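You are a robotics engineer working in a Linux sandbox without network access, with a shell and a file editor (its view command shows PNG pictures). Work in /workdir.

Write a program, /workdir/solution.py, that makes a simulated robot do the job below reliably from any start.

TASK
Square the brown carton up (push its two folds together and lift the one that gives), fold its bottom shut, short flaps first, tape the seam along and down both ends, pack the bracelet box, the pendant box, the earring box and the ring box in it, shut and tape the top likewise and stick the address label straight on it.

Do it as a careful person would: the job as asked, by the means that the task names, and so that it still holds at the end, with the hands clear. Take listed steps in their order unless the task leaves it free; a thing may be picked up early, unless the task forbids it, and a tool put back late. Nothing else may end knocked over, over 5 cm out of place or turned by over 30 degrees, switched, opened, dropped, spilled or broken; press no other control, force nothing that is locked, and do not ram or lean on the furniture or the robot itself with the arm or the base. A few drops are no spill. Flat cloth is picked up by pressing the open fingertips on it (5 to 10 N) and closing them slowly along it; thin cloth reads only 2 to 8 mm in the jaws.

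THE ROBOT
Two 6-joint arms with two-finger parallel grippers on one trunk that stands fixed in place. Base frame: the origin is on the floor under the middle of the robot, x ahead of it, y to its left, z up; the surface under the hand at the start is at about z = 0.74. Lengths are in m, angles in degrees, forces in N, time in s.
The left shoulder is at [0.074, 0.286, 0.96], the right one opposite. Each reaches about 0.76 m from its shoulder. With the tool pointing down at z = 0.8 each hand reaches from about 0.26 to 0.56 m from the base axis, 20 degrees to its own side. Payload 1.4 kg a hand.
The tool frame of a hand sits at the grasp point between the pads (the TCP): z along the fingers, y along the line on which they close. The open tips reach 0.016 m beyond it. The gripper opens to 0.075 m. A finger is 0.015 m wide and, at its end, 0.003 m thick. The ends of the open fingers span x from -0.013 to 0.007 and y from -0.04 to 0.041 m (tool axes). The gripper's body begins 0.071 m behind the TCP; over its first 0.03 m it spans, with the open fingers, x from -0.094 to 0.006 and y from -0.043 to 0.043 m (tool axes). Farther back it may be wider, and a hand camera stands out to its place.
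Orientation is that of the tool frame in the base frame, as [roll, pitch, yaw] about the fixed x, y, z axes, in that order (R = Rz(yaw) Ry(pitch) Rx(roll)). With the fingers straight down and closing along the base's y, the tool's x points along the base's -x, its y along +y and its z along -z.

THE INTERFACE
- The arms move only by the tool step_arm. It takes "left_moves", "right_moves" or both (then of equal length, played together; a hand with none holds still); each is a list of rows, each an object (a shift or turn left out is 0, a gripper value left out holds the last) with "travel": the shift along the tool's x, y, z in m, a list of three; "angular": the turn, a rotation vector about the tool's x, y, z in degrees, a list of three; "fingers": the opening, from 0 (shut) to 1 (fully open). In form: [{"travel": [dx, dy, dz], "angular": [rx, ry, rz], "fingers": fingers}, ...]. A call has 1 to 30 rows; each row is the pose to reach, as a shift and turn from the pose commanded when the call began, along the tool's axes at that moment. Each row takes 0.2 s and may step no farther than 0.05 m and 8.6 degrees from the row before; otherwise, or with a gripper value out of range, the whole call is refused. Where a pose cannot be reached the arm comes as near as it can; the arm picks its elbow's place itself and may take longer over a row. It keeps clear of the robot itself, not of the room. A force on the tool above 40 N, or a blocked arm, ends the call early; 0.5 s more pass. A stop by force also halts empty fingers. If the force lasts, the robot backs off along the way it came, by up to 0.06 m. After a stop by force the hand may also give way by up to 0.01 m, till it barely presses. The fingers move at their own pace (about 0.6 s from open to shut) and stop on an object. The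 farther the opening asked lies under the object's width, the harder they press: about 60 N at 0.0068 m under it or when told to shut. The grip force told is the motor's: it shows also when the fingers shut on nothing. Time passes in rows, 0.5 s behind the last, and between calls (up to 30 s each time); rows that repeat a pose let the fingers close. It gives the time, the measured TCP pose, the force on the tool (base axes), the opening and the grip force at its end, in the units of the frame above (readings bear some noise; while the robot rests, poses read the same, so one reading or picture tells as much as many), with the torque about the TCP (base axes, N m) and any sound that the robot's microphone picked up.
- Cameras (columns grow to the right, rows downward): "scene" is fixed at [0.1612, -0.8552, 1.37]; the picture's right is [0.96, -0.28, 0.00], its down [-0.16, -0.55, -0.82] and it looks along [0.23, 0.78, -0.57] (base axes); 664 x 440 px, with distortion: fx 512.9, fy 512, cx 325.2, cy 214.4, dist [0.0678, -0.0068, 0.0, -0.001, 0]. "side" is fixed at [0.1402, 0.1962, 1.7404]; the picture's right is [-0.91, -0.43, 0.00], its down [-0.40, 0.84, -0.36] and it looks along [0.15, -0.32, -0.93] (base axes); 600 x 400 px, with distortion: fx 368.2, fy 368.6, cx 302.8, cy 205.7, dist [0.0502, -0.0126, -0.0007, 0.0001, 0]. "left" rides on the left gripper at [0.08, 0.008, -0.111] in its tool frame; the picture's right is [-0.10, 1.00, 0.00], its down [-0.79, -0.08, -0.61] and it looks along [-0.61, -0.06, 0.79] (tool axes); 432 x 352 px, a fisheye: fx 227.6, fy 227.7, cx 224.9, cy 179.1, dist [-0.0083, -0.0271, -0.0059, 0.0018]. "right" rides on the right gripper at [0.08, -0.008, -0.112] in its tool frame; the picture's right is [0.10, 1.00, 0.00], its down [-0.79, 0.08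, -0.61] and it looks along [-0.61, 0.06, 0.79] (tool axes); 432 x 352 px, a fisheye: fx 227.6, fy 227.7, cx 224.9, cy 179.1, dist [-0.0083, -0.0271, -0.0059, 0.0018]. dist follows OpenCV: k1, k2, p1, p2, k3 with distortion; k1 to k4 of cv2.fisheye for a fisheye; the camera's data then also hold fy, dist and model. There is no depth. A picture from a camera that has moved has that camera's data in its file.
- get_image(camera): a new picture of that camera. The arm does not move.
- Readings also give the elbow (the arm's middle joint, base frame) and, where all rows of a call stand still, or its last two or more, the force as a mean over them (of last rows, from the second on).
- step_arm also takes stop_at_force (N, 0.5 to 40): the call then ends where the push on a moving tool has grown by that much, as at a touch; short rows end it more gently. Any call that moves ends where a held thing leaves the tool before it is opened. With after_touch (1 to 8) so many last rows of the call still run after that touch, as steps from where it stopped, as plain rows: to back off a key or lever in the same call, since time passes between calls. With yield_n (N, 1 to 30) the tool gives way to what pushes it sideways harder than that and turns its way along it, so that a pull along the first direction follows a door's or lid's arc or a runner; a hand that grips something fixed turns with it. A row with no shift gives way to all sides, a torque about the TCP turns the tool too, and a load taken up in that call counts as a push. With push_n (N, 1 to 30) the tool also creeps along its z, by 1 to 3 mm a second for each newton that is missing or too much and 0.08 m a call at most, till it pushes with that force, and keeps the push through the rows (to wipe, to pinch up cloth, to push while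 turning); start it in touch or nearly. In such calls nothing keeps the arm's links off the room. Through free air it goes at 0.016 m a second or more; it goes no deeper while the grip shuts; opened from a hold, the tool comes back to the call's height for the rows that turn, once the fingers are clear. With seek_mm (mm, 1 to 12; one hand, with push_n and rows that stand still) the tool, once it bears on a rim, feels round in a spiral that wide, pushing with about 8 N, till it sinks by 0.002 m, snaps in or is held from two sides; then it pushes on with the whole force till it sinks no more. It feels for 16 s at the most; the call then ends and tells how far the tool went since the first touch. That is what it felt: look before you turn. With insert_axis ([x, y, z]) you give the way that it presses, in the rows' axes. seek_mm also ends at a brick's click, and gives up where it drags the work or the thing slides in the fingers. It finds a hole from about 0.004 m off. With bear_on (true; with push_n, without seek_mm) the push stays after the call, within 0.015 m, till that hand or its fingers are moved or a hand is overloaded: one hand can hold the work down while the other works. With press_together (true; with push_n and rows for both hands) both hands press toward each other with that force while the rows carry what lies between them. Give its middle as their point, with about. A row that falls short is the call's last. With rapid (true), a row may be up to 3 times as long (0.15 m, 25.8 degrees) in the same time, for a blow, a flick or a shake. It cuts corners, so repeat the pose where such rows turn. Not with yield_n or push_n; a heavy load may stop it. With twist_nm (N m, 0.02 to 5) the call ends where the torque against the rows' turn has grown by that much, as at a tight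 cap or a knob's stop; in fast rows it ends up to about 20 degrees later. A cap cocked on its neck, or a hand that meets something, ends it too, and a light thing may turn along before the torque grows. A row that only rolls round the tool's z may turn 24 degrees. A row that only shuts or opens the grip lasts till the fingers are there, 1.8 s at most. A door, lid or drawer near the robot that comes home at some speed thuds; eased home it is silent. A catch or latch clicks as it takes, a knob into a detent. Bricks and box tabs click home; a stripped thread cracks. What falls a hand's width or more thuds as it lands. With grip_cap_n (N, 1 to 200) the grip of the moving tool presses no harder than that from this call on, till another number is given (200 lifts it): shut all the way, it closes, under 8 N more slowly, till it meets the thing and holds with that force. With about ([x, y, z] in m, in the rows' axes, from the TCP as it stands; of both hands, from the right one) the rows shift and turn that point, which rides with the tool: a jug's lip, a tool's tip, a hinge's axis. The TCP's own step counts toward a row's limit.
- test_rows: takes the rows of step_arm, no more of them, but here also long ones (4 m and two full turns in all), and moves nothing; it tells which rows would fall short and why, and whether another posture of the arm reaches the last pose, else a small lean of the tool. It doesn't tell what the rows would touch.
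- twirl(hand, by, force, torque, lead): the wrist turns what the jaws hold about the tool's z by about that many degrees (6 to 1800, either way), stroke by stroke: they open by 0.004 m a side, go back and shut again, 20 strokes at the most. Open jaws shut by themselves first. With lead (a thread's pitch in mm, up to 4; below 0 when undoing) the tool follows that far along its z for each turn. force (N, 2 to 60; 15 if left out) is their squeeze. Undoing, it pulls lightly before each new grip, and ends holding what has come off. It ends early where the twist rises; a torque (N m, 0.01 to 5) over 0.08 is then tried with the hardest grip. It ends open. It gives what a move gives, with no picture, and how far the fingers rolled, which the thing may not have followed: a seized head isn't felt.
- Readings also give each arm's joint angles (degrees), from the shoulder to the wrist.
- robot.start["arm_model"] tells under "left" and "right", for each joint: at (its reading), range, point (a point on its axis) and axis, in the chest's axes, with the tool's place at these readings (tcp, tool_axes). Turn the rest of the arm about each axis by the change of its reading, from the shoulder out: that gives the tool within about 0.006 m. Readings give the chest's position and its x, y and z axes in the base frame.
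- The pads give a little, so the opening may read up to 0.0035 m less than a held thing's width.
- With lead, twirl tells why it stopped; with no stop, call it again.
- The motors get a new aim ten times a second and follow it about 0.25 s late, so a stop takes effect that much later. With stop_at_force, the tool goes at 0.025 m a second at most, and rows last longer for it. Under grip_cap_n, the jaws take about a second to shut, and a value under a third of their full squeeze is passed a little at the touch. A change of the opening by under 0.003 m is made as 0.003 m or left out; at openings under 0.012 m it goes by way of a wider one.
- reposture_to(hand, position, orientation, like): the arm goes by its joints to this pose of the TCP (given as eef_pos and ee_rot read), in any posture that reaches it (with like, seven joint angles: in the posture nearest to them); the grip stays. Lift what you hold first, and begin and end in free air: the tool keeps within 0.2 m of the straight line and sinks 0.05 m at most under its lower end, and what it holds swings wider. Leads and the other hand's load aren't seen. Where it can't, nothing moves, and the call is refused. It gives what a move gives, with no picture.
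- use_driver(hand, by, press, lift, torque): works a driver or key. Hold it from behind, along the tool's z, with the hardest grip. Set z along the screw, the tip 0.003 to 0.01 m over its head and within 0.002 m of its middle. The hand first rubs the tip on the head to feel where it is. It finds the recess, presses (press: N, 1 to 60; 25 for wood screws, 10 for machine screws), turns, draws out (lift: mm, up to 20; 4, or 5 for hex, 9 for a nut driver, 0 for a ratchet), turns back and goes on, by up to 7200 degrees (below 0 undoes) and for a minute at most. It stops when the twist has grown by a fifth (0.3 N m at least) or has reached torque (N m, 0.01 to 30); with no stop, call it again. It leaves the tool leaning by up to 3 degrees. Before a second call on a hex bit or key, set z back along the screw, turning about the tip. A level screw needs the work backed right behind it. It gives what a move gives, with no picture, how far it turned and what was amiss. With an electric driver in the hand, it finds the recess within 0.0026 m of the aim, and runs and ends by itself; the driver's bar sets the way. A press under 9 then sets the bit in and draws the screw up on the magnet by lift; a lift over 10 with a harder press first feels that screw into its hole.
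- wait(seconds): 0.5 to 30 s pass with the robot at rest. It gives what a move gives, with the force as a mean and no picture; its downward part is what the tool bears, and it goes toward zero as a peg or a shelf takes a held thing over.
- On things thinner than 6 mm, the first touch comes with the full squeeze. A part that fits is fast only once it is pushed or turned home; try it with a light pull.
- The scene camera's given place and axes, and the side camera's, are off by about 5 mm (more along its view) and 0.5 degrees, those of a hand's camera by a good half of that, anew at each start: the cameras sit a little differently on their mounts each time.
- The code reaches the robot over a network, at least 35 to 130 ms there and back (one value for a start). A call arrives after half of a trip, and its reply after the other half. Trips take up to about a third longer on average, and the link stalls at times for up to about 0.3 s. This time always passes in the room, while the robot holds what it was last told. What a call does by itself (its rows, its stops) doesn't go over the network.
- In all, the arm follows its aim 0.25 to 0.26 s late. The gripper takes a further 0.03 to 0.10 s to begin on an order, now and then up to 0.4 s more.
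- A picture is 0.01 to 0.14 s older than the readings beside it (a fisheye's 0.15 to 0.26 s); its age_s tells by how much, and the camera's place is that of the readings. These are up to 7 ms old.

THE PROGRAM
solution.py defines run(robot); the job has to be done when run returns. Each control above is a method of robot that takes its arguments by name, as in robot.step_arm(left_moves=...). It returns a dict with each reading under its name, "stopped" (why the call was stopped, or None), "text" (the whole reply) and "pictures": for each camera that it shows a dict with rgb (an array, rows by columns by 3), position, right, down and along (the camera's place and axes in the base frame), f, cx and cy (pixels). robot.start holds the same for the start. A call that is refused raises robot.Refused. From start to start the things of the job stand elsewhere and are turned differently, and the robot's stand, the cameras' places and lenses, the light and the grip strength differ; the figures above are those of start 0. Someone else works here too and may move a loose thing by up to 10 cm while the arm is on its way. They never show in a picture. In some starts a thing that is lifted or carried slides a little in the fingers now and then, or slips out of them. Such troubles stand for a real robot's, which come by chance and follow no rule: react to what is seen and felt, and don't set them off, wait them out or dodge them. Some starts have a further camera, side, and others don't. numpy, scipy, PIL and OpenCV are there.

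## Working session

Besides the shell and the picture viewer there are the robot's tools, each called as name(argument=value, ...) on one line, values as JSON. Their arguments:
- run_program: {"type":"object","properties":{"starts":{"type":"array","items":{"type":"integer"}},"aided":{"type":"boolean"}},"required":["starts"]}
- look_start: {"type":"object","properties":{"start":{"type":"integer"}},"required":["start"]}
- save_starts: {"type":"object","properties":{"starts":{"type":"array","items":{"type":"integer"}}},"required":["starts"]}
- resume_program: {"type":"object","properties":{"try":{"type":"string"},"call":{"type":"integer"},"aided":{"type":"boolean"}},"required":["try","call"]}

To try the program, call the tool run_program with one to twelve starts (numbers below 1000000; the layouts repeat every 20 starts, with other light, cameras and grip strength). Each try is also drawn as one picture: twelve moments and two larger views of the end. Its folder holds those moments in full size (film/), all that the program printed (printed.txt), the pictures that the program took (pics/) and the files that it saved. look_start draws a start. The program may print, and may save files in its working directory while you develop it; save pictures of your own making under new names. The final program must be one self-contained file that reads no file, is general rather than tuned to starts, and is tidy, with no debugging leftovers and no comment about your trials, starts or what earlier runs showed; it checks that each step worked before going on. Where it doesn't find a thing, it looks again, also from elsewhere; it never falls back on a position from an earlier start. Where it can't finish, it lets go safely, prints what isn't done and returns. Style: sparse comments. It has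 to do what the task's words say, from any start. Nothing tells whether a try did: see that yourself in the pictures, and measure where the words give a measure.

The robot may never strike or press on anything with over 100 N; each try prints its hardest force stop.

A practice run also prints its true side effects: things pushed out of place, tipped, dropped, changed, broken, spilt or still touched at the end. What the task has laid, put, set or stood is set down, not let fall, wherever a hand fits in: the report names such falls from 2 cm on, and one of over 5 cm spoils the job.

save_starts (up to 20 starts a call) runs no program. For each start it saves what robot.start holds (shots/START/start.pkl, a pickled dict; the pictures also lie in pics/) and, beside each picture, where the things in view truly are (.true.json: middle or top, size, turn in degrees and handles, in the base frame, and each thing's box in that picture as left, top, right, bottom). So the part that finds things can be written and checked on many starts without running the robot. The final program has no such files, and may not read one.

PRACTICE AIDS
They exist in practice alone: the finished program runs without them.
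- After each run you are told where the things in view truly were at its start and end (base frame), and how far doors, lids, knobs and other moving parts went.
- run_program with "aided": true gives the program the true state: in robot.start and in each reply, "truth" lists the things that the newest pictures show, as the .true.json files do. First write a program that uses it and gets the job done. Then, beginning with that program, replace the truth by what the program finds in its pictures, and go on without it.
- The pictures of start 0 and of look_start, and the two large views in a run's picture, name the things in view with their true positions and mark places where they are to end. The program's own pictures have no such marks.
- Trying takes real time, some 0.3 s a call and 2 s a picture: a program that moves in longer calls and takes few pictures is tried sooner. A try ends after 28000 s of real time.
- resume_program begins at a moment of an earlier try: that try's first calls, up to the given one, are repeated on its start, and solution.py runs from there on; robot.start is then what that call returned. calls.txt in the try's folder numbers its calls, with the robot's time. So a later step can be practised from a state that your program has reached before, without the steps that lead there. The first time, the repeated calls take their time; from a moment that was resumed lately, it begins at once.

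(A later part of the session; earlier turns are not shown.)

```bash
cd /workdir; cat src/base.py src/arms.py
```

```text
import numpy as np
import cv2
from scipy.optimize import least_squares
from scipy.sparse.csgraph import dijkstra
from scipy.spatial.transform import Rotation as Rot

TABLE = 0.74
X, Y, Z = np.eye(3)
HANDS = ('left', 'right')
STIFFNESS = np.array([95.0, 95.0, 95.0, 29.0, 14.0, 13.0])
PLAY = np.array([0.15, 0.1, 0.0, 0.2, 0.3, 0.35])
DRAG = np.array([[0.5, 0.97, 0.87, 0.93, 0.9, 0.85], [0.45, 1.25, 1.17, 1.0, 0.87, 0.75]])


class Failed(Exception):
    pass


def vec(*a):
    return np.array(a, float)


def unit(v):
    return np.asarray(v, float) / np.linalg.norm(v)


def turn(axis, deg):
    return Rot.from_rotvec(unit(axis) * np.radians(deg)).as_matrix()


def rotvec(R):
    return Rot.from_matrix(R).as_rotvec(degrees=True)


def wrap(a, period=360.0):
    return (a + period / 2) % period - period / 2


def frame(R=np.eye(3), p=(0, 0, 0)):
    T = np.eye(4)
    T[:3, :3], T[:3, 3] = R, p
    return T


def inv(T):
    return frame(T[:3, :3].T, -T[:3, :3].T @ T[:3, 3])


def at(T, pts):
    return np.asarray(pts, float) @ T[:3, :3].T + T[:3, 3]


def shifted(T, d):
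    return frame(T[:3, :3], T[:3, 3] + d)


def tool(p, z, x):
    """Tool pose with the fingers along z and the camera side towards x."""
    z = unit(z)
    x = unit(np.asarray(x, float) - z * np.dot(x, z))
    return frame(np.column_stack([x, np.cross(z, x), z]), p)


def down(p, yaw=0.0):
    return tool(p, -Z, turn(Z, yaw) @ -X)


def blend(A, B, s):
    w = Rot.from_matrix(A[:3, :3].T @ B[:3, :3]).as_rotvec()
    return frame(A[:3, :3] @ Rot.from_rotvec(w * s).as_matrix(), A[:3, 3] + s * (B[:3, 3] - A[:3, 3]))


def apart(A, B):
    return np.linalg.norm(A[:3, 3] - B[:3, 3]), np.linalg.norm(rotvec(A[:3, :3].T @ B[:3, :3]))


class Kinematics:
    JOINTS = [0, 1, 3, 4, 5, 6]

    def __init__(self, model, chest):
        pick = lambda key: np.array(model[key], float)[self.JOINTS]
        self.q0, self.limits = pick('at'), pick('range')
        self.points = pick('point') + chest
        self.axes = np.array([unit(a) for a in pick('axis')])
        axes = Rot.from_matrix(np.array(model['tool_axes']).T).as_matrix()
        self.tcp = frame(axes, np.array(model['tcp']) + chest)
        self.cross = [np.cross(np.eye(3), a) for a in self.axes]
        level = vec(0, 0, 90, 0, 90, 0)
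        p, T = self.joint_places(level), self.forward(level)
        self.shoulder, self.upper, self.fore, self.neck = p[1] - p[0], p[2, 2] - p[1, 2], p[3] - p[2], p[4, 0] - p[3, 0]
        self.hand = (T[:3, 3] - p[3] - self.neck * X) @ T[:3, :3]

    def chain(self, q):
        T, links = np.eye(4), []
        for K, p, a in zip(self.cross, self.points, np.radians(q - self.q0)):
            R = np.eye(3) + np.sin(a) * K + (1 - np.cos(a)) * K @ K
            T = T @ frame(R, p - R @ p)
            links.append(T)
        return links

    def forward(self, q):
        return self.chain(q)[-1] @ self.tcp

    def joint_places(self, q):
        return np.array([at(L, p) for L, p in zip(self.chain(q), self.points)])

    def jacobian(self, q):
        links = self.chain(q)
        T = links[-1] @ self.tcp
        axes = np.array([L[:3, :3] @ a for L, a in zip(links, self.axes)])
        points = np.array([at(L, p) for L, p in zip(links, self.points)])
        return T, np.vstack([np.cross(axes, T[:3, 3] - points).T, axes.T])

    def posed(self, q):
        """Tool poses, and the places of shoulder, elbow, wrist bend and wrist, for joint angles of any leading shape."""
        q, side = np.radians(q)[..., None], self.axes[0, 2]
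        bearing, lean, yaw, roll = side * q[..., 0, :], q[..., 1, :], side * (np.pi / 2 - q[..., 4, :]), side * q[..., 5, :]
        fore = lean + q[..., 2, :] - np.pi / 2
        pitch = fore + q[..., 3, :]
        out = X * np.cos(bearing) + Y * np.sin(bearing)
        along = lambda t: out * np.cos(t) - Z * np.sin(t)
        over = lambda t: along(t - np.pi / 2)
        shoulder = self.points[0] + out * self.shoulder[0] + Z * self.shoulder[2]
        elbow = shoulder + self.upper * over(lean)
        bend = elbow + self.fore[0] * along(fore) + self.fore[2] * over(fore)
        wrist = bend + self.neck * along(pitch)
        z = along(pitch) * np.cos(yaw) + np.cross(Z, out) * np.sin(yaw)
        x = -over(pitch) * np.cos(roll) - np.cross(z, over(pitch)) * np.sin(roll)
        T = np.zeros(z.shape[:-1] + (4, 4))
        T[..., :3, :], T[..., 3, 3] = np.stack([x, np.cross(z, x), z, wrist + self.hand[0] * x + self.hand[2] * z], -1), 1
        links = [shoulder, elbow, bend - self.fore[0] * along(fore), bend, wrist, wrist + 0.05 * over(pitch)]
        return T, np.stack(links, -2)

    def solve(self, T, offset=0.0):
        """Joint angles for poses (any leading shape), and how many degrees are left to the nearest joint limit."""
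        x, z = T[..., :3, 0], T[..., :3, 2]
        wrist = T[..., :3, 3] - self.hand[0] * x - self.hand[2] * z - self.points[0]
        bearing = np.arctan2(wrist[..., 1], wrist[..., 0])
        c, s = np.cos(bearing), np.sin(bearing)
        out, across = c * z[..., 0] + s * z[..., 1], c * z[..., 1] - s * z[..., 0]
        pitch, yaw = np.arctan2(-z[..., 2], out), np.arcsin(np.clip(across, -1, 1))
        up = np.stack([c * np.sin(pitch), s * np.sin(pitch), np.cos(pitch)], -1)
        roll = np.arctan2((T[..., :3, 1] * up).sum(-1), -(x * up).sum(-1))
        r = np.hypot(wrist[..., 0], wrist[..., 1]) - self.neck * np.cos(pitch) - self.shoulder[0]
        h = wrist[..., 2] + self.neck * np.sin(pitch) - self.shoulder[2]
        a, b = self.upper, np.hypot(self.fore[0], self.fore[2])
        stretch = (r * r + h * h - a * a - b * b) / (2 * a * b)
        bend = np.arccos(np.clip(stretch, -1, 1))
        lean = np.arctan2(r, h) - np.arctan2(b * np.sin(bend), a + b * np.cos(bend))
        elbow = bend + np.arctan2(self.fore[2], self.fore[0])
        side = self.axes[0, 2]
        q = np.degrees(np.stack([side * bearing, lean, elbow, pitch - lean - elbow + np.pi / 2,
                                 np.pi / 2 - side * yaw, side * roll], -1))
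        room = np.minimum(q - offset - self.limits[:, 0], self.limits[:, 1] - q + offset).min(-1)
        return q, np.minimum(room, (0.96 - stretch) * 100)


class View:
    """One picture with its camera model; T is the camera's pose (right, down, along)."""

    def __init__(self, pic):
        self.rgb = np.ascontiguousarray(pic['rgb'])
        R = np.column_stack([pic['right'], pic['down'], pic['along']])
        self.T = frame(Rot.from_matrix(R).as_matrix(), pic['position'])
        self.f = vec(pic['f'], pic.get('fy', pic['f']))
        self.c = vec(pic['cx'], pic['cy'])
        self.dist = np.array(pic.get('dist', np.zeros(5)), float)
        self.fisheye = pic.get('model') == 'fisheye'

    def project(self, pts, T=None):
        p = at(inv(self.T if T is None else T), pts)
        k = self.dist
        if self.fisheye:
            r = np.maximum(np.hypot(p[..., 0], p[..., 1]), 1e-9)
            t = np.minimum(np.arctan2(r, p[..., 2]), 1.35)
            s = t * t
            xy = p[..., :2] * (t * (1 + s * (k[0] + s * (k[1] + s * (k[2] + s * k[3])))) / r)[..., None]
        else:
            x, y = (p[..., i] / np.maximum(p[..., 2], 1e-3) for i in (0, 1))
            s = np.minimum(x * x + y * y, 2.0)
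            g = 1 + s * (k[0] + s * (k[1] + s * k[4]))
            xy = np.stack([x * g + 2 * k[2] * x * y + k[3] * (s + 2 * x * x),
                           y * g + 2 * k[3] * x * y + k[2] * (s + 2 * y * y)], -1)
        return xy * self.f + self.c

    def rays(self, px):
        xy = ((np.asarray(px, float) - self.c) / self.f).reshape(-1, 1, 2)
        undo = cv2.fisheye.undistortPoints if self.fisheye else cv2.undistortPoints
        xy = undo(xy, np.eye(3), self.dist).reshape(-1, 2)
        d = np.column_stack([xy, np.ones(len(xy))]) @ self.T[:3, :3].T
        return d / np.linalg.norm(d, axis=1, keepdims=True)

    def on_level(self, px, z):
        d = self.rays(px)
        return self.T[:3, 3] + d * ((z - self.T[2, 3]) / d[:, 2:])

class Arms:
    """Moves the hands by true poses, making up for the joints' offsets, friction and softness."""

    def __init__(self, robot):
        self.robot, self.reply = robot, robot.start
        start = robot.start
        self.kin = {h: Kinematics(start['arm_model'][h], vec(*start['chest position'])) for h in HANDS}
        self.offset = {h: np.zeros(6) for h in HANDS}
        self.mount = {h: inv(self.read(h)) @ View(start['pictures'][h]).T for h in HANDS}
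        self.fixed = {c: View(p).T for c, p in start['pictures'].items() if c not in HANDS}
        self.given = {**self.mount, **self.fixed}
        self.drag = {h: DRAG.copy() for h in HANDS}
        self.heading = {h: np.zeros(6) for h in HANDS}
        self.load = dict.fromkeys(HANDS, (0.0, Z))
        self.sent, self.aim, self.push, self.trim = {}, {}, {}, {}
        for hand in HANDS:
            self.rest(hand)

    def rest(self, hand):
        self.sent[hand] = self.read(hand)
        self.aim[hand] = self.joints(hand)
        self.push[hand] = np.zeros(6)
        self.trim[hand] = np.zeros(6)

    def read(self, hand):
        R = Rot.from_euler('xyz', self.reply[hand + '_ee_rot'], degrees=True).as_matrix()
        return frame(R, self.reply[hand + '_eef_pos'])

    def motors(self, hand):
        return np.array(self.reply[hand + '_joint angles'])[Kinematics.JOINTS]

    def joints(self, hand):
        return self.motors(hand) + self.offset[hand] - PLAY * self.heading[hand]

    def pose(self, hand):
        return self.kin[hand].forward(self.joints(hand))

    def told(self, hand):
        return self.kin[hand].forward(self.aim[hand])

    def width(self, hand):
        return self.reply[hand + '_grip_width']

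    def force(self, hand):
        return vec(*self.reply[hand + '_ft_force'])

    def look(self, camera):
        view = View(self.robot.get_image(camera=camera)['pictures'][camera])
        view.name = camera
        view.T = self.pose(camera) @ self.mount[camera] if camera in HANDS else self.fixed[camera]
        view.hands = {h: (self.joints(h), self.width(h)) for h in HANDS}
        return view

    def wait(self, seconds=0.5):
        self.reply = self.robot.wait(seconds=seconds)

    def solve(self, hand, goal):
        return self.kin[hand].solve(goal, self.offset[hand])

    def commands(self, hand, path, push):
        """For each point of a joint path: the point, the joints' headings and the pose to ask of the motors."""
        kin, heading, reached, out = self.kin[hand], self.heading[hand], self.joints(hand), []
        for i, q in enumerate(path):
            moving = np.abs(q - reached) > 0.15
            heading, reached = np.where(moving, np.sign(q - reached), heading), np.where(moving, q, reached)
            self.trim[hand] = self.trim[hand] * np.exp(-np.abs(q - (path[i - 1] if i else self.aim[hand])).max() / 25)
            wrench = self.push[hand] + (push - self.push[hand]) * (i + 1) / len(path)
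            T, J = kin.jacobian(q)
            weight, centre = self.load[hand]
            wrench = wrench + weight * np.r_[Z, np.cross(T[:3, :3] @ centre, Z)]
            motor = q - self.offset[hand] + self.trim[hand] + np.degrees(J.T @ wrench / STIFFNESS)
            motor += heading * (PLAY + np.where(heading > 0, *self.drag[hand]))
            out.append((q, heading, kin.forward(np.clip(motor, kin.limits[:, 0] + 0.5, kin.limits[:, 1] - 0.5))))
        self.push[hand] = push
        return out

    def play(self, paths, fingers=None, push=None, **options):
        """Runs lists of joint angles, one a row; returns why the motion stopped, or None."""
        n = max(len(p) for p in paths.values())
        push = {h: np.r_[push[h], 0, 0, 0][:6] if push and h in push else self.push[h] for h in paths}
        plan = {h: self.commands(h, p + p[-1:] * (n - len(p)), push[h]) for h, p in paths.items()}
        rows, last = [], dict(self.sent)
        for i in range(n):
            parts = 1 + int(max(max(apart(last[h], plan[h][i][2]) / vec(0.048, 8.2)) for h in paths))
            rows += [{h: (*plan[h][i][:2], blend(last[h], plan[h][i][2], (k + 1) / parts)) for h in paths}
                     for k in range(parts)]
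            last = {h: plan[h][i][2] for h in paths}
        while rows:
            count = len(rows) if len(rows) <= 30 else min(30, len(rows) - 6)
            count = next((i for i in range(1, count) for h in paths if apart(self.sent[h], rows[i][h][2])[1] > 160), count)
            now, rows = rows[:count], rows[count:]
            moves = {}
            for hand in paths:
                steps = [inv(self.sent[hand]) @ row[hand][2] for row in now]
                moves[hand + '_moves'] = [{'travel': D[:3, 3].tolist(), 'angular': rotvec(D[:3, :3]).tolist()}
                                          for D in steps]
                if fingers and hand in fingers:
                    moves[hand + '_moves'][0]['fingers'] = float(np.clip(fingers[hand] / 0.075, 0, 1))
            self.reply = self.robot.step_arm(**moves, **options)
            for hand in paths:
                self.aim[hand], self.heading[hand], self.sent[hand] = now[-1][hand]
            stop = self.reply['stopped'] or next((k for k in self.reply if 'out of reach' in k), None)
            if stop:
                for hand in paths:
                    self.rest(hand)
                return stop
        return None

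    def learn(self, hand, rate=0.25):
        """Refines the joints' friction from where a move through free air has ended."""
        error = np.clip((self.aim[hand] - self.joints(hand)) * self.heading[hand], -0.6, 0.6)
        self.drag[hand] += rate * error * np.array([self.heading[hand] > 0, self.heading[hand] < 0])

    def correct(self, *hands):
        """Carries what the last move through free air fell short by into the following moves."""
        for hand in hands:
            self.trim[hand] = self.trim[hand] + 0.8 * np.clip(self.aim[hand] - self.joints(hand), -2, 2)

    def settle(self, *hands, within=0.003):
        """Brings hands in free air nearer to where they were told to be."""
        for _ in range(3):
            off = [h for h in hands if apart(self.pose(h), self.told(h))[0] > within]
            if off:
                self.correct(*off)
                self.play({h: [self.aim[h]] * 2 for h in off})

    def go(self, speed=0.2, spin=35.0, fingers=None, hold=0, **options):
        """Moves one or both hands through waypoints, side by side, at speed (m/s) and spin (deg/s)."""
        ways = {h: options.pop(h) for h in HANDS if h in options}
        ways = {h: [self.told(h)] + (list(w) if isinstance(w, list) else [w]) for h, w in ways.items()}
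        legs = max(len(w) for w in ways.values()) - 1
        ways = {h: w + w[-1:] * (legs + 1 - len(w)) for h, w in ways.items()}
        cost = [max(max(apart(w[i], w[i + 1]) / vec(speed, spin)) for w in ways.values()) / 0.2 + 1e-6
                for i in range(legs)]
        ends = np.r_[0, np.cumsum(cost)]
        marks = np.interp(np.linspace(0, ends[-1], int(np.ceil(ends[-1])) + 1)[1:], ends, np.arange(legs + 1))
        index = np.minimum(marks.astype(int), legs - 1)
        paths = {}
        for hand, w in ways.items():
            path, room = self.solve(hand, np.array([blend(w[i], w[i + 1], s - i) for i, s in zip(index, marks)]))
            if room.min() < 0:
                print('MISS', hand, round(room.min(), 1), np.round(path[room.argmin()]))
            paths[hand] = list(path) + [path[-1]] * hold
        if fingers is not None and not isinstance(fingers, dict):
            fingers = dict.fromkeys(ways, fingers)
        return self.play(paths, fingers, **options)

    def swing(self, rate=40.0, fingers=None, hold=0, **goals):
        """Moves straight in joint space to joint angles, or through a list of them."""
        paths = {}
        for hand, way in goals.items():
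            path = [self.aim[hand]]
            for q in way if isinstance(way, list) else [way]:
                n = 1 + int(np.abs((q - path[-1]) * vec(1.3, 1.3, 1, 1, 1, 0.8)).max() / rate / 0.2)
                path += list(np.linspace(path[-1], q, n + 1)[1:])
            paths[hand] = path[1:] + path[-1:] * hold
        if fingers is not None and not isinstance(fingers, dict):
            fingers = dict.fromkeys(goals, fingers)
        return self.play(paths, fingers)

    def grip(self, hand, opening, **options):
        return self.play({hand: [self.aim[hand]]}, {hand: opening}, **options)
```

```bash
cd /workdir; cat src/room.py src/carton.py src/turning.py
```

```text
def skin(pieces, step=0.02):
    """Points along the edges of convex pieces."""
    pts = []
    for piece in pieces:
        for i, p in enumerate(piece):
            for j in (i ^ 1, i ^ 2, i ^ 4):
                if i < j:
                    pts += list(np.linspace(p, piece[j], 2 + int(np.linalg.norm(piece[j] - p) / step)))
    pts = np.array(pts)
    return pts[np.unique(np.round(pts / (0.5 * step)), axis=0, return_index=True)[1]]


def solid(T, *size):
    return inv(T), vec(*size) / 2


def around(T, pts):
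    """The block in the axes of T that holds some points given in them."""
    return solid(T @ frame(p=(pts.min(0) + pts.max(0)) / 2), *np.ptp(pts, axis=0))


def gap_to(pts, solids):
    """Signed distance from points (any leading shape) to the nearest of some blocks."""
    gap = np.full(pts.shape[:-1], 1.0)
    for T, half in solids:
        d = np.abs(at(T, pts)) - half
        gap = np.minimum(gap, np.sqrt((np.maximum(d, 0) ** 2).sum(-1)) + np.minimum(d.max(-1), 0))
    return gap


def carried(T, pts):
    return pts @ np.swapaxes(T[..., :3, :3], -1, -2) + T[..., None, :3, 3]


PLATFORM = solid(frame(p=(-0.04, 0, 0.43)), 0.43, 1.0, 0.89)
TABLETOP = solid(frame(p=(0.6, 0, TABLE - 0.05)), 1.0, 2.0, 0.1)
SKINS = {w: skin(hand_shape(w)) for w in (0.0, 0.03, 0.055, 0.075)}
PARK = vec(-20, 0, 100, 72, 90, 0)


def hand_skin(opening, behind=-1.0):
    pts = SKINS[min(SKINS, key=lambda w: abs(w - opening))]
    return pts[pts[:, 2] < -behind]


def arm_balls(links):
    """Centres of balls, 0.04 in radius, along the forearm and round the wrist."""
    forearm = [links[..., 2, :] + s * (links[..., 3, :] - links[..., 2, :]) for s in (0, 0.25, 0.5, 0.75)]
    return np.concatenate([np.stack(forearm, -2), links[..., 3:, :]], -2)


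def other(hand):
    return HANDS[1 - HANDS.index(hand)]


class Room:
    """What is known to stand where, and ways for the arms between it."""

    def __init__(self, arms):
        self.arms, self.things = arms, {}
        self.held = {hand: np.zeros((0, 3)) for hand in HANDS}

    def solids(self, *skip):
        return [s for name, group in self.things.items() if name not in skip for s in group]

    def arm(self, hand, q=None, opening=None):
        """Blocks round an arm and what it holds."""
        T, links = self.arms.kin[hand].posed(self.arms.aim[hand] if q is None else q)
        pieces = hand_shape(self.arms.width(hand) if opening is None else opening)
        blocks = [around(T, p) for p in pieces + [self.held[hand]] if len(p)]
        for i, j in ((0, 1), (2, 3), (3, 4), (4, 5)):
            link = links[j] - links[i]
            blocks.append(solid(tool((links[i] + links[j]) / 2, link, Y + 0.3 * X), 0.07, 0.07, np.linalg.norm(link) + 0.07))
        return blocks

    def gaps(self, hand, q, opening, solids, work=(), behind=0.02):
        """Room (m) at joint angles: to limits, robot, solids, and, but for the fingertips, to table and work."""
        kin = self.arms.kin[hand]
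        T, links = kin.posed(q)
        motors = q - self.arms.offset[hand]
        slack = np.minimum(motors - kin.limits[:, 0], kin.limits[:, 1] - motors).min(-1)
        whole, rest = np.vstack([hand_skin(opening), self.held[hand]]), hand_skin(opening, behind)
        return np.min([slack / 250, gap_to(carried(T, whole), solids).min(-1),
                       gap_to(carried(kin.posed(motors)[0], hand_skin(opening)), [PLATFORM]).min(-1) + 0.005,
                       gap_to(carried(T, rest), [TABLETOP, *work]).min(-1),
                       gap_to(arm_balls(links), [TABLETOP, *solids, *work]).min(-1) - 0.04,
                       gap_to(arm_balls(links), [PLATFORM]).min(-1) - 0.025], axis=0)

    def ease(self, hand, T, opening, solids, work=(), behind=0.02):
        """As gaps, for poses; those out of reach are not looked into."""
        q, slack = self.arms.solve(hand, T)
        gap = slack / 250
        gap[slack > 0] = np.minimum(gap[slack > 0], self.gaps(hand, q[slack > 0], opening, solids, work, behind))
        return gap

    def route(self, hand, goal, opening, margin=0.035):
        """Joint angles to pass on a short way to goal that keeps off everything."""
        arms, start = self.arms, self.arms.aim[hand]
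        solids = self.solids() + self.arm(other(hand)) + [TABLETOP]
        ends = arms.kin[hand].posed(np.array([start, goal]))[0]
        moves = [(up * Z - back * T[:3, 2], T) for T in ends for up, back in ((0.05, 0), (0.12, 0), (0.2, 0), (0, 0.05), (0.06, 0.08))]
        near, slack = arms.solve(hand, np.array([shifted(T, d) for d, T in moves]))
        rng = np.random.default_rng(0)
        mix = rng.uniform(0, 1, (120, 1)) * (goal - start) + start + rng.normal(0, 1, (120, 6)) * (12, 14, 14, 20, 12, 12) - (0, 15, 0, 10, 0, 0)
        nodes = np.vstack([near[slack > 1], PARK, mix])
        nodes = np.vstack([start, goal, nodes[self.gaps(hand, nodes, opening, solids) > 0.01][:45]])
        weight = vec(1.3, 1.3, 1, 0.7, 0.7, 0.4)
        cost = np.linalg.norm((nodes[:, None] - nodes) * weight, axis=-1) + 8
        tight = np.minimum(self.gaps(hand, nodes[:2], opening, solids), margin) - 0.003
        known = {}
        for _ in range(250):
            before = dijkstra(cost, indices=1, return_predecessors=True)[1]
            way = [0]
            for _ in nodes:
                if way[-1] != 1:
                    way.append(before[way[-1]])
            fresh = [(i, j) for i, j in zip(way, way[1:]) if (min(i, j), max(i, j)) not in known]
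            if not fresh:
                break
            for i, j in fresh:
                q = np.linspace(nodes[i], nodes[j], 3 + int(cost[i, j] / 4))
                away = np.linalg.norm((q[:, None] - nodes[:2]) * weight, axis=-1)
                short = np.minimum(margin, (tight + away / 1500).min(1)) - self.gaps(hand, q, opening, solids)
                known[min(i, j), max(i, j)] = short.max()
                cost[i, j] = cost[j, i] = cost[i, j] + 20000 * max(short.max(), 0)
        worst = max(known.get((min(i, j), max(i, j)), 1.0) for i, j in zip(way, way[1:]))
        print('   route', hand, len(way), len(known), round(worst, 3), np.round(tight, 3))
        if worst > margin - 0.005:
            raise Failed(f'the {hand} arm finds no free way')
        return list(nodes[way[1:]])

    def travel(self, hand, goal, fingers=None, rate=45.0):
        """Takes an arm through free air to a pose or to joint angles."""
        arms = self.arms
        q = goal if goal.ndim == 1 else arms.solve(hand, goal)[0]
        opening = max(arms.width(hand), fingers or 0)
        stop = arms.swing(rate, fingers, **{hand: self.route(hand, q, opening)})
        if stop:
            raise Failed(f'the {hand} arm was stopped on its way: {stop}')

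    def park(self, *hands):
        for hand in hands or HANDS:
            if np.abs(self.arms.aim[hand] - PARK).max() > 3:
                self.travel(hand, PARK)
LONG, WIDE, FLAP, BOARD = 0.2, 0.14, 0.0715, 0.0035
WALLS = ('front', 'right', 'back', 'left')


def plates(skew=90.0, bottom=(0, 0, 0, 0), top=(0, 0, 0, 0)):
    """Pose and size of each wall and flap, seen from the front wall: x along it, y towards the top, z inwards."""
    out, corner = {}, vec(-LONG / 2, 0, BOARD)
    for i, name in enumerate(WALLS):
        length, half = ((LONG, 0.048), (WIDE, 0.044))[i % 2]
        R = turn(Y, -(skew * (i % 2) + 180 * (i // 2)))
        wall = frame(R, corner + R @ vec(length / 2, 0, -BOARD / 2))
        corner = corner + R[:, 0] * length
        out[name + ' wall'] = wall, vec(length, 2 * half, BOARD)
        for end, side, folds in (('bottom', -1, bottom), ('top', 1, top)):
            hinge = frame(turn(X, side * folds[i]), (0, side * half, 0))
            out[f'{name} {end} flap'] = wall @ hinge @ frame(p=(0, side * FLAP / 2, 0)), vec(length - 0.005, FLAP, BOARD)
    return out
HALF = vec(0.1035, 0.1195, 0.0735)
SHUT = 0.04975


def resting(R, xy, ends, lift=0.0):
    """Pose of the carton's middle when it is turned by R and its lowest edge is lift above the table."""
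    corners = block((-HALF[0], HALF[0]), ends, (-HALF[2], HALF[2])) @ R.T
    return frame(R, (*xy[:2], TABLE + lift - corners[:, 2].min()))


def rolled(U, degrees, edge):
    """U tipped away from the robot about an edge that runs along its x."""
    hinge = frame(p=(0, *edge))
    return U @ hinge @ frame(turn(X, -degrees)) @ inv(hinge)


def hull(U, ends):
    return [around(U, block((-HALF[0], HALF[0]), ends, (-HALF[2], HALF[2])))]


def stand_up(room, U, depth, place):
    """Takes the carton, which lies open towards -y of U, by its upper flap and stands it at place (x, y, yaw)."""
    arms = room.arms
    ends, edge = (-HALF[1], depth), (depth, -HALF[2])
    first = rolled(U, 15, edge)
    last = resting(turn(Z, place[2]) @ turn(X, -90), place, ends)
    way = [first] + [resting(T[:3, :3], T[:2, 3], ends, 0.016) for T in (blend(first, last, s) for s in np.linspace(0.12, 1, 8))]
    parts = {n: solid(frame(p=(0, 0, -HALF[2])) @ T, *size) for n, (T, size) in plates().items()}
    held = [parts.pop('back bottom flap'), parts.pop('back wall')]
    grips = np.array([tool((a, -0.104, 0.0717), turn(Z, yaw) @ Y, side * turn(Z, yaw) @ X)
                      for a in np.arange(-0.06, 0.061, 0.015) for yaw in range(-60, 61, 10) for side in (1, -1)])
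    free = np.minimum(gap_to(carried(grips, hand_skin(0.03)), parts.values()).min(-1),
                      gap_to(carried(grips, hand_skin(0.03, 0.049)), held).min(-1))
    grips, free = grips[free > 0.006], free[free > 0.006]
    poses = np.array([first] * 2 + way + [last, last]) @ grips[:, None]
    poses[:, :2, :3, 3] = (U @ grips)[:, None, :3, 3]
    poses[:, 0, :3, 3] += 0.06 * (U[:3, :3] @ -grips[:, :3, 2].T).T + 0.008 * Z
    poses[:, -1, :3, 3] += 0.05 * Z - 0.02 * poses[:, -1, :3, 2]
    scores = {hand: np.minimum(room.ease(hand, poses, 0.03, room.solids('carton')).min(1), 2.5 * free) for hand in HANDS}
    hand = max(HANDS, key=lambda h: scores[h].max())
    path = list(poses[scores[hand].argmax()])
    print('stand_up', hand, round(scores[hand].max(), 3), grips[scores[hand].argmax()][:3, 2:].T)
    room.things['carton'] = hull(U, ends)
    room.travel(hand, path[0], 0.03)
    arms.go(**{hand: path[0]}, hold=1)
    arms.correct(hand)
    arms.go(**{hand: path[1]}, speed=0.1); st(arms, 'in'); snap(arms, 'side'); carton_truth(arms)
    arms.go(**{hand: path[2]}, speed=0.06)
    arms.grip(hand, 0); st(arms, 'grip'); carton_truth(arms)
    arms.go(**{hand: path[3:-2]}, speed=0.12, spin=25, hold=1); st(arms, 'up'); carton_truth(arms)
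    arms.go(**{hand: path[-2]}, speed=0.03, hold=1); st(arms, 'down'); carton_truth(arms)
    arms.grip(hand, 0.03)
    arms.go(**{hand: path[-1]}, speed=0.1)
    room.things['carton'] = hull(last, ends)
    room.park(hand)


def tube(S):
    return S @ frame(turn(X, -90), (0, 0, -0.048))


def squeeze_plan(room, hand, way, ends):
    """Poses in which two fingertips bear on an end wall of the carton all along its way; with the room that they leave."""
    side = 1 if hand == 'right' else -1
    turns = [turn(X, roll) @ turn(Y, lean) for roll in range(0, 360, 15) for lean in (-36, -24, -12, 0, 15, 30, 45, 60, 72)]
    grips = np.array([tool((0, 0, 0), R @ X * -side, R @ Z) for R in turns])
    tips = carried(grips, vec((-0.006, 0, 0.016), (0.007, 0, 0.016)))
    grips[:, :3, 3] = side * HALF[0] * X - tips[np.arange(len(tips)), (side * tips[..., 0]).argmin(1)]
    body = carried(grips, hand_skin(0.055, 0.02))
    free = np.minimum(gap_to(body, hull(np.eye(4), ends)).min(-1) * 2, (side * body[..., 0]).min(-1) - 0.005)
    grips, free = grips[free > 0.012], free[free > 0.012]
    clear = frame(p=side * 0.025 * X)
    poses = np.array([way[0] @ clear, *way, way[-1] @ clear]) @ grips[:, None]
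    scores = np.minimum(room.ease(hand, poses, 0.055, room.solids('carton')).min(1), free)
    print('   squeeze', hand, round(scores.max(), 3), np.round(grips[scores.argmax()][:3, 2], 2), np.round(grips[scores.argmax()][:3, 0], 2))
    return scores.max(), list(poses[scores.argmax()])


def lifted(U, goal, ends, lift):
    steps = 3 + int(apart(U, goal)[1] / 15)
    return [U] + [resting(T[:3, :3], T[:2, 3], ends, lift) for T in (blend(U, goal, s) for s in np.linspace(0, 1, steps))] + [goal]


def carry(room, U, goal, ends, lift=0.0, force=10.0):
    """Takes the carton between both hands and sets it down at goal."""
    arms, way = room.arms, lifted(U, goal, ends, lift)
    paths = {hand: squeeze_plan(room, hand, way, ends)[1] for hand in HANDS}
    squeeze = lambda U, force: dict(left=force * U[:3, 0], right=-force * U[:3, 0])
    room.things['carton'] = hull(U, ends)
    for hand in HANDS:
        room.travel(hand, paths[hand][0], 0.05)
    arms.go(**{h: p[0] for h, p in paths.items()}, hold=1)
    arms.settle(*HANDS)
    arms.go(**{h: p[1] for h, p in paths.items()}, speed=0.04, hold=1); st(arms, 'touch'); carton_truth(arms)
    for i, T in enumerate(way):
        arms.go(**{h: p[i + 1] for h, p in paths.items()}, speed=0.06, spin=20, hold=i in (0, len(way) - 1), push=squeeze(T, force)); st(arms, 'carry'); carton_truth(arms)
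    arms.go(**{h: p[-2] for h, p in paths.items()}, hold=1, push=squeeze(goal, 0))
    arms.go(**{h: p[-1] for h, p in paths.items()}, speed=0.05, hold=1); st(arms, 'off'); carton_truth(arms)
    room.things['carton'] = hull(goal, ends)


def drag_plan(room, hand, spots):
    """Poses in which a shut fingertip comes down on the first of some spots and passes the others; with the room left."""
    bearing = np.degrees(np.arctan2(*(spots[0] - room.arms.kin[hand].points[0])[1::-1]))
    turns = [turn(Z, bearing + aside) @ turn(Y, -lean) @ turn(Z, roll)
             for aside in (-40, -20, 0, 20, 40) for lean in (10, 20, 30, 40) for roll in (-60, -30, 0, 30, 60)]
    spots = [spots[0] + 0.04 * Z, *spots, spots[-1] + 0.04 * Z]
    poses = np.array([[fingertip(np.eye(4), p, R @ -Z, R @ -X) for p in spots] for R in turns])
    return poses


def drag(room, T, goal, spots, force=4.0):
    """Slides the thing at T over the table to goal with two fingertips pressed on spots of it."""
    arms, paths, beside = room.arms, {}, []
    for hand, spot in zip(HANDS, spots):
        poses = drag_plan(room, hand, [at(blend(T, goal, s), spot) for s in np.linspace(0, 1, 5)])
        middle = at(T, np.mean(spots, 0)); out = unit(at(T, spot) - middle)
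        gaps = np.minimum(room.ease(hand, poses, 0.0, room.solids('carton') + beside, room.things['carton'], 0.03).min(1),
                          ((carried(poses[:, 1], hand_skin(0.0)) - middle) @ out).min(-1))
        paths[hand] = list(poses[gaps.argmax()]); print('drag', hand, gaps.max(), paths[hand][1][:3, 2])
        beside = [s for P in paths[hand][1:-1:2] for s in room.arm(hand, arms.solve(hand, P)[0], 0.0)]
    for hand in HANDS:
        room.travel(hand, paths[hand][0], 0.0)
    arms.go(**{h: shifted(p[1], 0.015 * Z) for h, p in paths.items()}, speed=0.06, hold=1)
    arms.settle(*HANDS)
    arms.go(**{h: p[1] for h, p in paths.items()}, speed=0.04, hold=1)
    arms.go(**{h: p[1] for h, p in paths.items()}, hold=2, push=dict.fromkeys(HANDS, -force * Z)); st(arms, 'on'); carton_truth(arms)
    for i in range(2, 6):
        arms.go(**{h: p[i] for h, p in paths.items()}, speed=0.04); st(arms, 'drag'); carton_truth(arms)
    arms.go(**{h: p[5] for h, p in paths.items()}, hold=1, push=dict.fromkeys(HANDS, 0 * Z))
    arms.go(**{h: p[6] for h, p in paths.items()}, speed=0.08); carton_truth(arms)
```

```bash
cd /workdir; cat src/folding.py src/taping.py src/dev.py
```

```text
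FINE = skin(hand_shape(0.003), 0.008)


def sprung(angle):
    return 0.68 * (angle - 16.5)


def hinge(S, k, angle=0.0):
    """Frame of flap k (near, right, far, left) of the mouth S: x along its crease, z along the flap."""
    R = turn(Z, 90 * k)
    return S @ frame(R @ turn(X, -angle), R @ (vec(0, -0.10175, -0.004) if k % 2 else vec(0, -0.07175, 0)))


def flap(S, k, angle=0.0):
    return solid(hinge(S, k, angle) @ frame(p=(0, 0, FLAP / 2)), (LONG, WIDE)[k % 2] - 0.005, BOARD, FLAP)


def wall(S, k):
    return solid(hinge(S, k) @ frame(p=(0, 0, -0.08)), (LONG, WIDE)[k % 2], BOARD, 0.16)


def fingertip(S, p, z, x):
    T = S @ tool(p, z, x)
    return shifted(T, -0.016 * T[:3, 2])


def bend_plan(room, S, k, folds, most):
    """The best hand and poses to take flap k by its edge and turn it inwards; with the room that they leave."""
    reach = (LONG, WIDE)[k % 2] / 2 - 0.016
    grips = np.array([tool((s, 0, FLAP - 0.014), turn(Y, lean) @ -Z, side * turn(Y, lean) @ X)
                      for s in np.linspace(-reach, reach, 9) for lean in range(-90, 91, 10) for side in (1, -1)
                      if (abs(lean) <= 50 if k % 2 else abs(lean) >= 50 and s * np.sign(lean) == reach)])
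    angles = np.linspace(0, most, 5)
    poses = np.array([hinge(S, k, a) for a in np.r_[0, angles, sprung(most), sprung(most)]]) @ grips[:, None]
    poses[:, 0, :3, 3] += 0.05 * Z
    poses[:, -1, :3, 3] += 0.04 * hinge(S, k, sprung(most))[:3, 2] + 0.015 * Z - 0.03 * poses[:, -1, :3, 2]
    shut = carried(poses, FINE)
    beside = [flap(S, j, folds[j]) for j in range(4) if (j - k) % 2] + [wall(S, j) for j in range(4)]
    free = np.min([gap_to(shut[:, :5], beside).min((-1, -2)), gap_to(shut, [flap(S, (k + 2) % 4, folds[k - 2])]).min((-1, -2)) - 0.008,
                   gap_to(carried(hinge(S, k) @ grips, hand_skin(0.03, 0.049)), [flap(S, k)]).min(-1)], axis=0)
    poses, free = poses[free > 0], free[free > 0]
    if not len(free):
        return -1.0, None, None
    scores = {hand: np.minimum(room.ease(hand, poses, 0.03, room.solids('carton')).min(1), 1.5 * free) for hand in HANDS}
    hand = max(HANDS, key=lambda h: scores[h].max())
    return scores[hand].max(), hand, list(poses[scores[hand].argmax()])


def bend(room, S, k, folds, most=52):
    arms = room.arms
    gap, hand, path = bend_plan(room, S, k, folds, most); print('bend', k, hand, gap)
    room.travel(hand, path[0], 0.03)
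    arms.go(**{hand: path[0]}, hold=1)
    arms.settle(hand)
    arms.go(**{hand: path[1]}, speed=0.1); st(arms, 'in', [hand])
    arms.grip(hand, 0); st(arms, 'grip', [hand]); carton_truth(arms)
    for T in path[2:6]:
        arms.go(**{hand: T}, speed=0.05, spin=20, hold=1, push={hand: -6 * Z}); st(arms, 'bend', [hand]); carton_truth(arms)
        if apart(arms.pose(hand), T)[0] > 0.03:
            break
    arms.go(**{hand: path[6]}, speed=0.05, spin=20, push={hand: 0 * Z}); carton_truth(arms)
    arms.grip(hand, 0.03)
    arms.go(**{hand: path[7]}, speed=0.1); snap(arms, 'side'); carton_truth(arms)


def push_plan(room, S, hand, k, start, most):
    """Poses in which two fingertips, coming down outside a short flap, push it over; with the room that they leave."""
    angles = np.r_[start - 15, np.linspace(start, most, 8)]
    styles = [(first, last, aside) for first in (5, 15, 25, 35) for last in (38, 44) for aside in (-16, -8, 0, 8, 16)]
    paths = []
    for first, last, aside in styles:
        path = []
        for angle in angles:
            lean = np.interp(angle, (20, 80, 110, 150), (first, last, last, 24))
            R = hinge(S, k)[:3, :3] @ turn(Y, np.interp(angle, (20, 80), (aside, 0))) @ turn(X, lean)
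            T, H = tool((0, 0, 0), R @ -Z, R @ -Y), hinge(S, k, angle)
            tips, touch = at(T, [(-0.006, 0, 0.016), (0.007, 0, 0.016)]), np.interp(angle, (25, 90), (0.056, 0.045))
            path.append(shifted(T, at(H, (0, -BOARD / 2, touch)) - tips[(tips @ H[:3, 1]).argmax()]))
        paths.append([shifted(path[0], 0.05 * Z)] + path)
    gaps = room.ease(hand, np.array(paths), 0.04, room.solids('carton') + [flap(S, 0), flap(S, 2)]).min(1)
    best = np.argmax(np.minimum(gaps, 0.012) + [first / 20000 - abs(aside) / 3000 for first, _, aside in styles])
    return gaps[best], paths[best]


def fold_pair(room, S, start, most=162, dwell=15):
    """Pushes both short flaps far in at once, so that the carton stays between the hands and the flaps stay down."""
    arms = room.arms
    plans = {hand: push_plan(room, S, hand, k, start, most) for hand, k in zip(HANDS, (3, 1))}; print('pair', [round(p[0], 3) for p in plans.values()])
    paths = {hand: path for hand, (_, path) in plans.items()}
    for hand in HANDS:
        room.travel(hand, paths[hand][0], 0.04)
    arms.go(**{h: p[:2] for h, p in paths.items()}, speed=0.1, hold=1); st(arms, 'beside'); carton_truth(arms)
    arms.correct(*HANDS)
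    for k in range(3, 10):
        arms.go(**{h: p[k] for h, p in paths.items()}, speed=0.04, hold=1)
    arms.wait(dwell); st(arms, 'pushed'); carton_truth(arms)
    arms.go(**{h: p[8] for h, p in paths.items()}, speed=0.05)
    arms.go(**{h: [p[7], p[6], p[5], shifted(p[5], 0.05 * Z)] for h, p in paths.items()}, speed=0.08); carton_truth(arms)


def slide_plan(room, S, folds, goal):
    """The best hand and poses to take a long flap by its edge and slide the carton to goal; with the room that they leave."""
    best = -1.0, None, None
    grips = np.array([tool((s, 0, FLAP - 0.014), turn(Y, lean) @ -Z, side * turn(Y, lean) @ X)
                      for s in np.linspace(-0.08, 0.08, 5) for lean in range(-70, 71, 10) for side in (1, -1)])
    for k in (0, 2):
        card = [flap(S, j, folds[j]) for j in range(4) if j != k] + [wall(S, j) for j in range(4)]
        held = hinge(S, k, folds[k]) @ grips
        free = np.minimum(gap_to(carried(held, hand_skin(0.03, 0.049)), [flap(S, k, folds[k])]).min(-1),
                          gap_to(carried(held, hand_skin(0.03)), card).min(-1))
        poses = np.array([hinge(blend(S, goal, s), k, folds[k]) @ frame(p=Z * 0.05 * (i in (0, 6)))
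                          for i, s in enumerate((0, 0, 0.25, 0.5, 0.75, 1, 1))]) @ grips[free > 0.003, None]
        poses[:, (0, -1), :3, 3] += 0.025 * Z - 0.02 * poses[:, (0, -1), :3, 2]
        for hand in HANDS if len(poses) else ():
            scores = np.minimum(room.ease(hand, poses, 0.03, room.solids('carton')).min(1), 2 * free[free > 0.003])
            best = max(best, (scores.max(), hand, list(poses[scores.argmax()])), key=lambda b: b[0])
    return best


def slide(room, S, folds, goal):
    arms = room.arms
    gap, hand, path = slide_plan(room, S, folds, goal); print('slide', hand, gap)
    room.travel(hand, path[0], 0.03)
    arms.go(**{hand: path[0]}, hold=1)
    arms.settle(hand)
    arms.go(**{hand: path[1]}, speed=0.1)
    arms.grip(hand, 0); st(arms, 'grip', [hand]); carton_truth(arms)
    arms.go(**{hand: path[2:-1]}, speed=0.06, spin=20, hold=1); st(arms, 'slid', [hand]); carton_truth(arms)
    arms.grip(hand, 0.03)
    arms.go(**{hand: path[-1]}, speed=0.1); carton_truth(arms)
    room.things['carton'] = [(T @ S @ inv(goal), half) for T, half in room.things['carton']]
ROLLER = vec(0.141, -0.05, 0)
G = tool((-0.05, -0.018, -0.002), turn(Y, -18) @ -Z, X)
GUN = np.vstack([skin([block((-0.153, -0.033), (-0.027, -0.009), (-0.015, 0.015))]),
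                 skin([block((0.128, 0.154), (-0.063, -0.02), (-0.029, 0.029))]),
                 [(0.033 + 0.055 * np.cos(t), 0.0075 + 0.055 * np.sin(t), z) for t in np.radians(np.arange(0, 360, 20)) for z in (-0.029, 0, 0.029)]])


def gun_pose(c, s, p, gam):
    g = np.radians(gam)
    x, y = s * np.cos(g) + Z * np.sin(g), s * np.sin(g) - Z * np.cos(g)
    R = np.column_stack([x, y, np.cross(x, y)])
    return frame(R, c + s * p[0] + Z * p[1] - R @ ROLLER)


def roller_pose(S, x, z, gam):
    return gun_pose(S[:3, 3], -S[:3, 0], (-x, z), gam) @ G


def pressing(T, force):
    """The wrench at the TCP that gives a force at the roller."""
    return np.r_[force, np.cross(at(T @ inv(G), ROLLER) - T[:3, 3], force)]


def straddle(S, x, z, lean):
    return fingertip(S, (x, 0, z), turn(Y, -lean) @ -Z, -X)


def hold_plan(room, S):
    """Poses in which the shut left hand comes to press on the far flap, clear of the gun's way; with the room left."""
    turns = [turn(Z, bearing) @ turn(Y, -lean) @ turn(Z, roll)
             for bearing in range(-90, -44, 15) for lean in (50, 60, 70, 80) for roll in range(-180, 180, 30)]
    poses = np.array([[fingertip(S, (x, 0.056, z), R @ -Z, R @ -X) for z in (0.03, 0.007)] for R in turns for x in (0, 0.025)])
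    guns = [roller_pose(S, *p) for p in ((0.06, 0.014, -85), (0, 0.014, -102), (-0.05, 0.014, -118), (-0.116, 0, -135), (-0.116, -0.055, -115))]
    right = [s for T in guns for s in room.arm('right', room.arms.solve('right', T)[0], 0.022)]
    gaps = room.ease('left', poses, 0.0, room.solids('carton') + right, room.things['carton'], 0.03).min(1)
    return gaps.max(), list(poses[gaps.argmax()])


class Stroke:
    """Guides the gun's roller in short steps round the mouth S, making up for what it lags."""

    def __init__(self, arms, S):
        self.arms, self.S, self.lead, self.aside = arms, S, np.zeros(3), 0.004

    def roller(self):
        return at(inv(self.S) @ self.arms.pose('right') @ inv(G), ROLLER)

    def step(self, x, z, tilt, force, free, speed=0.03, hold=0):
        """Force (along, up) is pressed with; free tells in which of the two the roller is steered."""
        T = shifted(roller_pose(self.S, x, z, tilt), self.S[:3, :3] @ (self.lead + self.aside * Y))
        push = pressing(T, self.S[:3, :3] @ vec(force[0], 0, force[1]))
        self.arms.go(right=T, speed=speed, spin=20, hold=hold, push=dict(right=push))
        miss = vec(x, self.aside, z) - self.roller()
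        self.lead = np.clip(self.lead + 0.45 * miss * (free[0], 1, free[1]), -0.025, 0.025)
        K = inv(self.S) @ centre_truth(self.arms, False); print('  ', round(x, 3), round(z, 3), round(tilt), 'miss', np.round(miss * 1000), 'lead', np.round(self.lead * 1000), 'carton', np.round(K[:3, 3] * 1000), np.round(rotvec(K[:3, :3] @ turn(X, 90))))
        return self.arms.reply['text']


def shut_long_flaps(room, S):
    """Brings the left fingers down astride both half-bent flaps and presses them shut."""
    arms = room.arms
    room.travel('left', straddle(S, -0.035, 0.095, 35), 0.075)
    arms.go(left=straddle(S, -0.035, 0.08, 35), hold=1)
    arms.settle('left')
    for z, opening, force in ((0.04, 0.075, 0), (0.025, 0.05, 5), (0.002, 0.03, 10), (0.002, 0.03, 20)):
        arms.go(left=straddle(S, -0.035, z, 35), speed=0.05, hold=1, fingers=opening, push=dict(left=-Z * force)); st(arms, 'press', ['left']); carton_truth(arms)


def tape_start(room, S):
    arms, stroke = room.arms, Stroke(room.arms, S)
    stroke.step(0.135, -0.055, -65, (0, 0), (0, 0), 0.06, 2)
    arms.settle('right')
    stroke.lead[:] = 0
    stroke.step(0.116, -0.055, -65, (-8, 0), (0, 0), hold=3)
    for z in (-0.045, -0.035, -0.025, -0.015, -0.007):
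        stroke.step(0.116, z, -65, (-8, 0), (0, 0.6))
    for x, z, tilt in ((0.116, -0.005, -65), (0.118, 0.017, -68), (0.1, 0.019, -72), (0.088, 0.015, -75)):
        stroke.step(x, z, tilt, (0, 0), (z > 0, z > 0))
    stroke.lead[2] = 0
    for x, force in ((0.087, 5), (0.085, 12), (0.078, 12), (0.069, 12), (0.06, 12)):
        stroke.step(x, 0.013, -85 + 300 * (x - 0.06), (0, -force), (1, 0), 0.02, 1)
    return stroke


def tape_end(room, stroke):
    for x in np.arange(0.05, -0.091, -0.01):
        stroke.step(x, 0.013, np.interp(x, (-0.09, 0.06), (-132, -85)), (0, -12), (1, 0))
    for x, z in ((-0.091, 0.013), (-0.105, 0.017), (-0.121, 0.011), (-0.121, -0.004), (-0.118, -0.014)):
        stroke.step(x, z, -135, (0, 0), (1, x < -0.1))
    stroke.lead[0] = 0
    stroke.step(-0.116, -0.015, -136, (4, 0), (0, 1), 0.02, 1)
    for z in (-0.016, -0.024, -0.032, -0.04, -0.048, -0.056):
        stroke.step(-0.116, z, -137, (8, 0), (0, 1), 0.02, 1)
    for tilt in (-128, -120, -113):
        stroke.step(-0.118, -0.056, tilt, (8, 0), (0, 1), 0.02)
    stroke.step(-0.12, -0.064, -113, (8, 0), (0, 1), 0.02)
    for x, z in ((-0.12, -0.064), (-0.135, -0.064), (-0.15, -0.064), (-0.17, -0.05), (-0.19, -0.02)):
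        stroke.step(x, z, -115, (0, 0), (0, 1))

import pickle as _pk
np.set_printoptions(precision=4, suppress=True, linewidth=200)
CAM = {'right': frame(np.array([[0.10, 1.0, 0.0], [-0.79, 0.08, -0.61], [-0.61, 0.06, 0.79]]).T, (0.08, -0.008, -0.112)),
       'left': frame(np.array([[-0.10, 1.0, 0.0], [-0.79, -0.08, -0.61], [-0.61, -0.06, 0.79]]).T, (0.08, 0.008, -0.111))}
for _h in CAM: CAM[_h][:3, :3] = Rot.from_matrix(CAM[_h][:3, :3]).as_matrix()


def truth(A):
    return {t['name'].replace('brown carton ', ''): t for t in A.reply.get('truth', [])}


def st(A, tag='', hands=HANDS):
    s = f"[{A.reply['time']:.1f}] {tag} stop={A.reply['stopped']}"
    for h in hands:
        d = A.pose(h)[:3, 3] - A.told(h)[:3, 3]
        s += f" | {h[0]} p{np.round(A.pose(h)[:3,3],3)} lag{np.round(d*1000).astype(int)} {apart(A.pose(h),A.told(h))[1]:.1f}d F{np.round(A.force(h)).astype(int)} w{A.width(h)*1000:.1f}"
    for k in A.reply:
        if 'sound' in k or 'hear' in k or 'micro' in k: s += f" {k}:{A.reply[k]}"
    print(s)


def look_pose(hand, target, dist, direction, up):
    """tool pose whose camera looks at target along direction"""
    a = unit(direction); d = unit(-np.asarray(up, float) + a * np.dot(up, a))
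    return frame(np.column_stack([np.cross(d, a), d, a]), np.asarray(target) - a * dist) @ inv(CAM[hand])


def watchdog(seconds):
    import faulthandler
    faulthandler.dump_traceback_later(seconds, exit=True)


class Counted:
    def __init__(self, robot, calls=0):
        self._r, self.calls, self.start, self.Refused = robot, calls, robot.start, robot.Refused
    def __getattr__(self, name):
        f = getattr(self._r, name)
        def g(**kw):
            self.calls += 1
            r = f(**kw)
            if name != 'get_image':
                odd = [l for l in r['text'].split('\n') if not l.startswith(('time', 'left_', 'right_', 'chest', 'left joints', 'right joints', 'truth')) and l.strip()]
                if odd: print('   TEXT', self.calls, ' / '.join(odd)[:400])
            return r
        return g


def checkpoint(A, name, **extra):
    A.wait(0.5)
    d = {k: v for k, v in A.__dict__.items() if k not in ('robot', 'kin')}
    d['kin'] = {h: k.__dict__ for h, k in A.kin.items()}
    _pk.dump((d, extra, A.robot.calls), open(f'ck_{name}.pkl', 'wb'))
    print('CHECKPOINT', name, 'call', A.robot.calls)


def restore(robot, run, name):
    import glob
    d, extra, calls = _pk.load(open(glob.glob(f'/workdir/runs/{run}*/ck_{name}.pkl')[0], 'rb'))
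    A = Arms.__new__(Arms); A.__dict__.update(d); A.robot = Counted(robot, calls)
    A.kin = {}
    A.__dict__.setdefault('push', {h: np.zeros(6) for h in HANDS})
    A.__dict__.setdefault('trim', {h: np.zeros(6) for h in HANDS})
    A.__dict__.setdefault('load', dict.fromkeys(HANDS, (0.0, Z)))
    A.__dict__.setdefault('drag', {h: DRAG.copy() for h in HANDS})
    s0 = _pk.load(open('/workdir/shots/0/start.pkl', 'rb'))
    for h, k in d['kin'].items():
        A.kin[h] = Kinematics(s0['arm_model'][h], vec(0, 0, 0.96))
        if 'neck' in k: A.kin[h].__dict__.update(k)
    return A, extra


def angles(A):
    T = truth(A)
    s = ' '.join(f"{''.join(w[0] if w != 'back' else 'k' for w in n.split())}={t['now']:.0f}" for n, t in sorted(T.items()) if 'now' in t)
    c = T.get('brown carton')
    print('   ', s, '' if c is None else (c['centre'], c['yaw'], c['tilt']))


_LOG = open('log.txt', 'a', buffering=1) if '/runs/' in __import__('os').getcwd() else None
def print(*a, **k):
    __import__('builtins').print(*a, **k, file=_LOG)


def flat_truth(A):
    T=truth(A); c=vec(*T['inside']['top']); yaw=T['inside']['yaw']
    c=c+turn(Z,yaw)@Y*0.042
    return on_table(c[0],c[1],yaw)


def tip(F, p, z, x):
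    T = F @ tool(p, z, x)
    return shifted(T, -0.016 * T[:3, 2])


def snap(A, *cams):
    for c in cams or ('scene', 'side'):
        A.look(c)




def gun_truth(A):
    t = truth(A).get('red tape gun')
    print('    gun', None if t is None else {k: v for k, v in t.items() if k not in ('name', 'box')})


def carton_truth(A, show=True):
    T = truth(A)
    skew = T['right wall']['now'] if 'right wall' in T else T['left wall']['now'] if 'left wall' in T else 180 - T['back wall']['now']
    f = {e: [T.get(f'{w} {e} flap', {}).get('now', np.nan) for w in WALLS] for e in ('bottom', 'top')}
    M = plates(skew, np.nan_to_num(f['bottom']), np.nan_to_num(f['top'])); M['brown carton'] = M['front wall']
    names = [n for n in M if n in T]
    a = np.array([M[n][0][:3, 3] for n in names]); b = np.array([T[n]['centre'] for n in names])
    R = Rot.align_vectors(b - b.mean(0), a - a.mean(0))[0].as_matrix()
    F = frame(R, b.mean(0) - R @ a.mean(0)); err = np.abs(at(F, a) - b).max()
    F = getattr(A, 'M', np.eye(4)) @ F
    if show: print(f"    carton c{np.round(at(F,(0,0,0.0735)),3)} rpy{np.round(Rot.from_matrix(F[:3,:3]).as_euler('xyz',degrees=True),1)} skew {skew:.0f} bot{f['bottom']} top{f['top']} n{len(names)} err{err*1000:.1f}")
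    return F, skew


def centre_truth(A, show=True):
    F, t = carton_truth(A, show)
    return F @ frame(p=(0.07 * np.cos(np.radians(t)), 0, 0.0035 + 0.07 * np.sin(np.radians(t))))


def stand_truth(A, height):
    K = centre_truth(A); yaw = wrap(yaw_of(K) + 90, 180) - 90
    return frame(turn(Z, yaw), (*K[:2, 3], TABLE + height))
```

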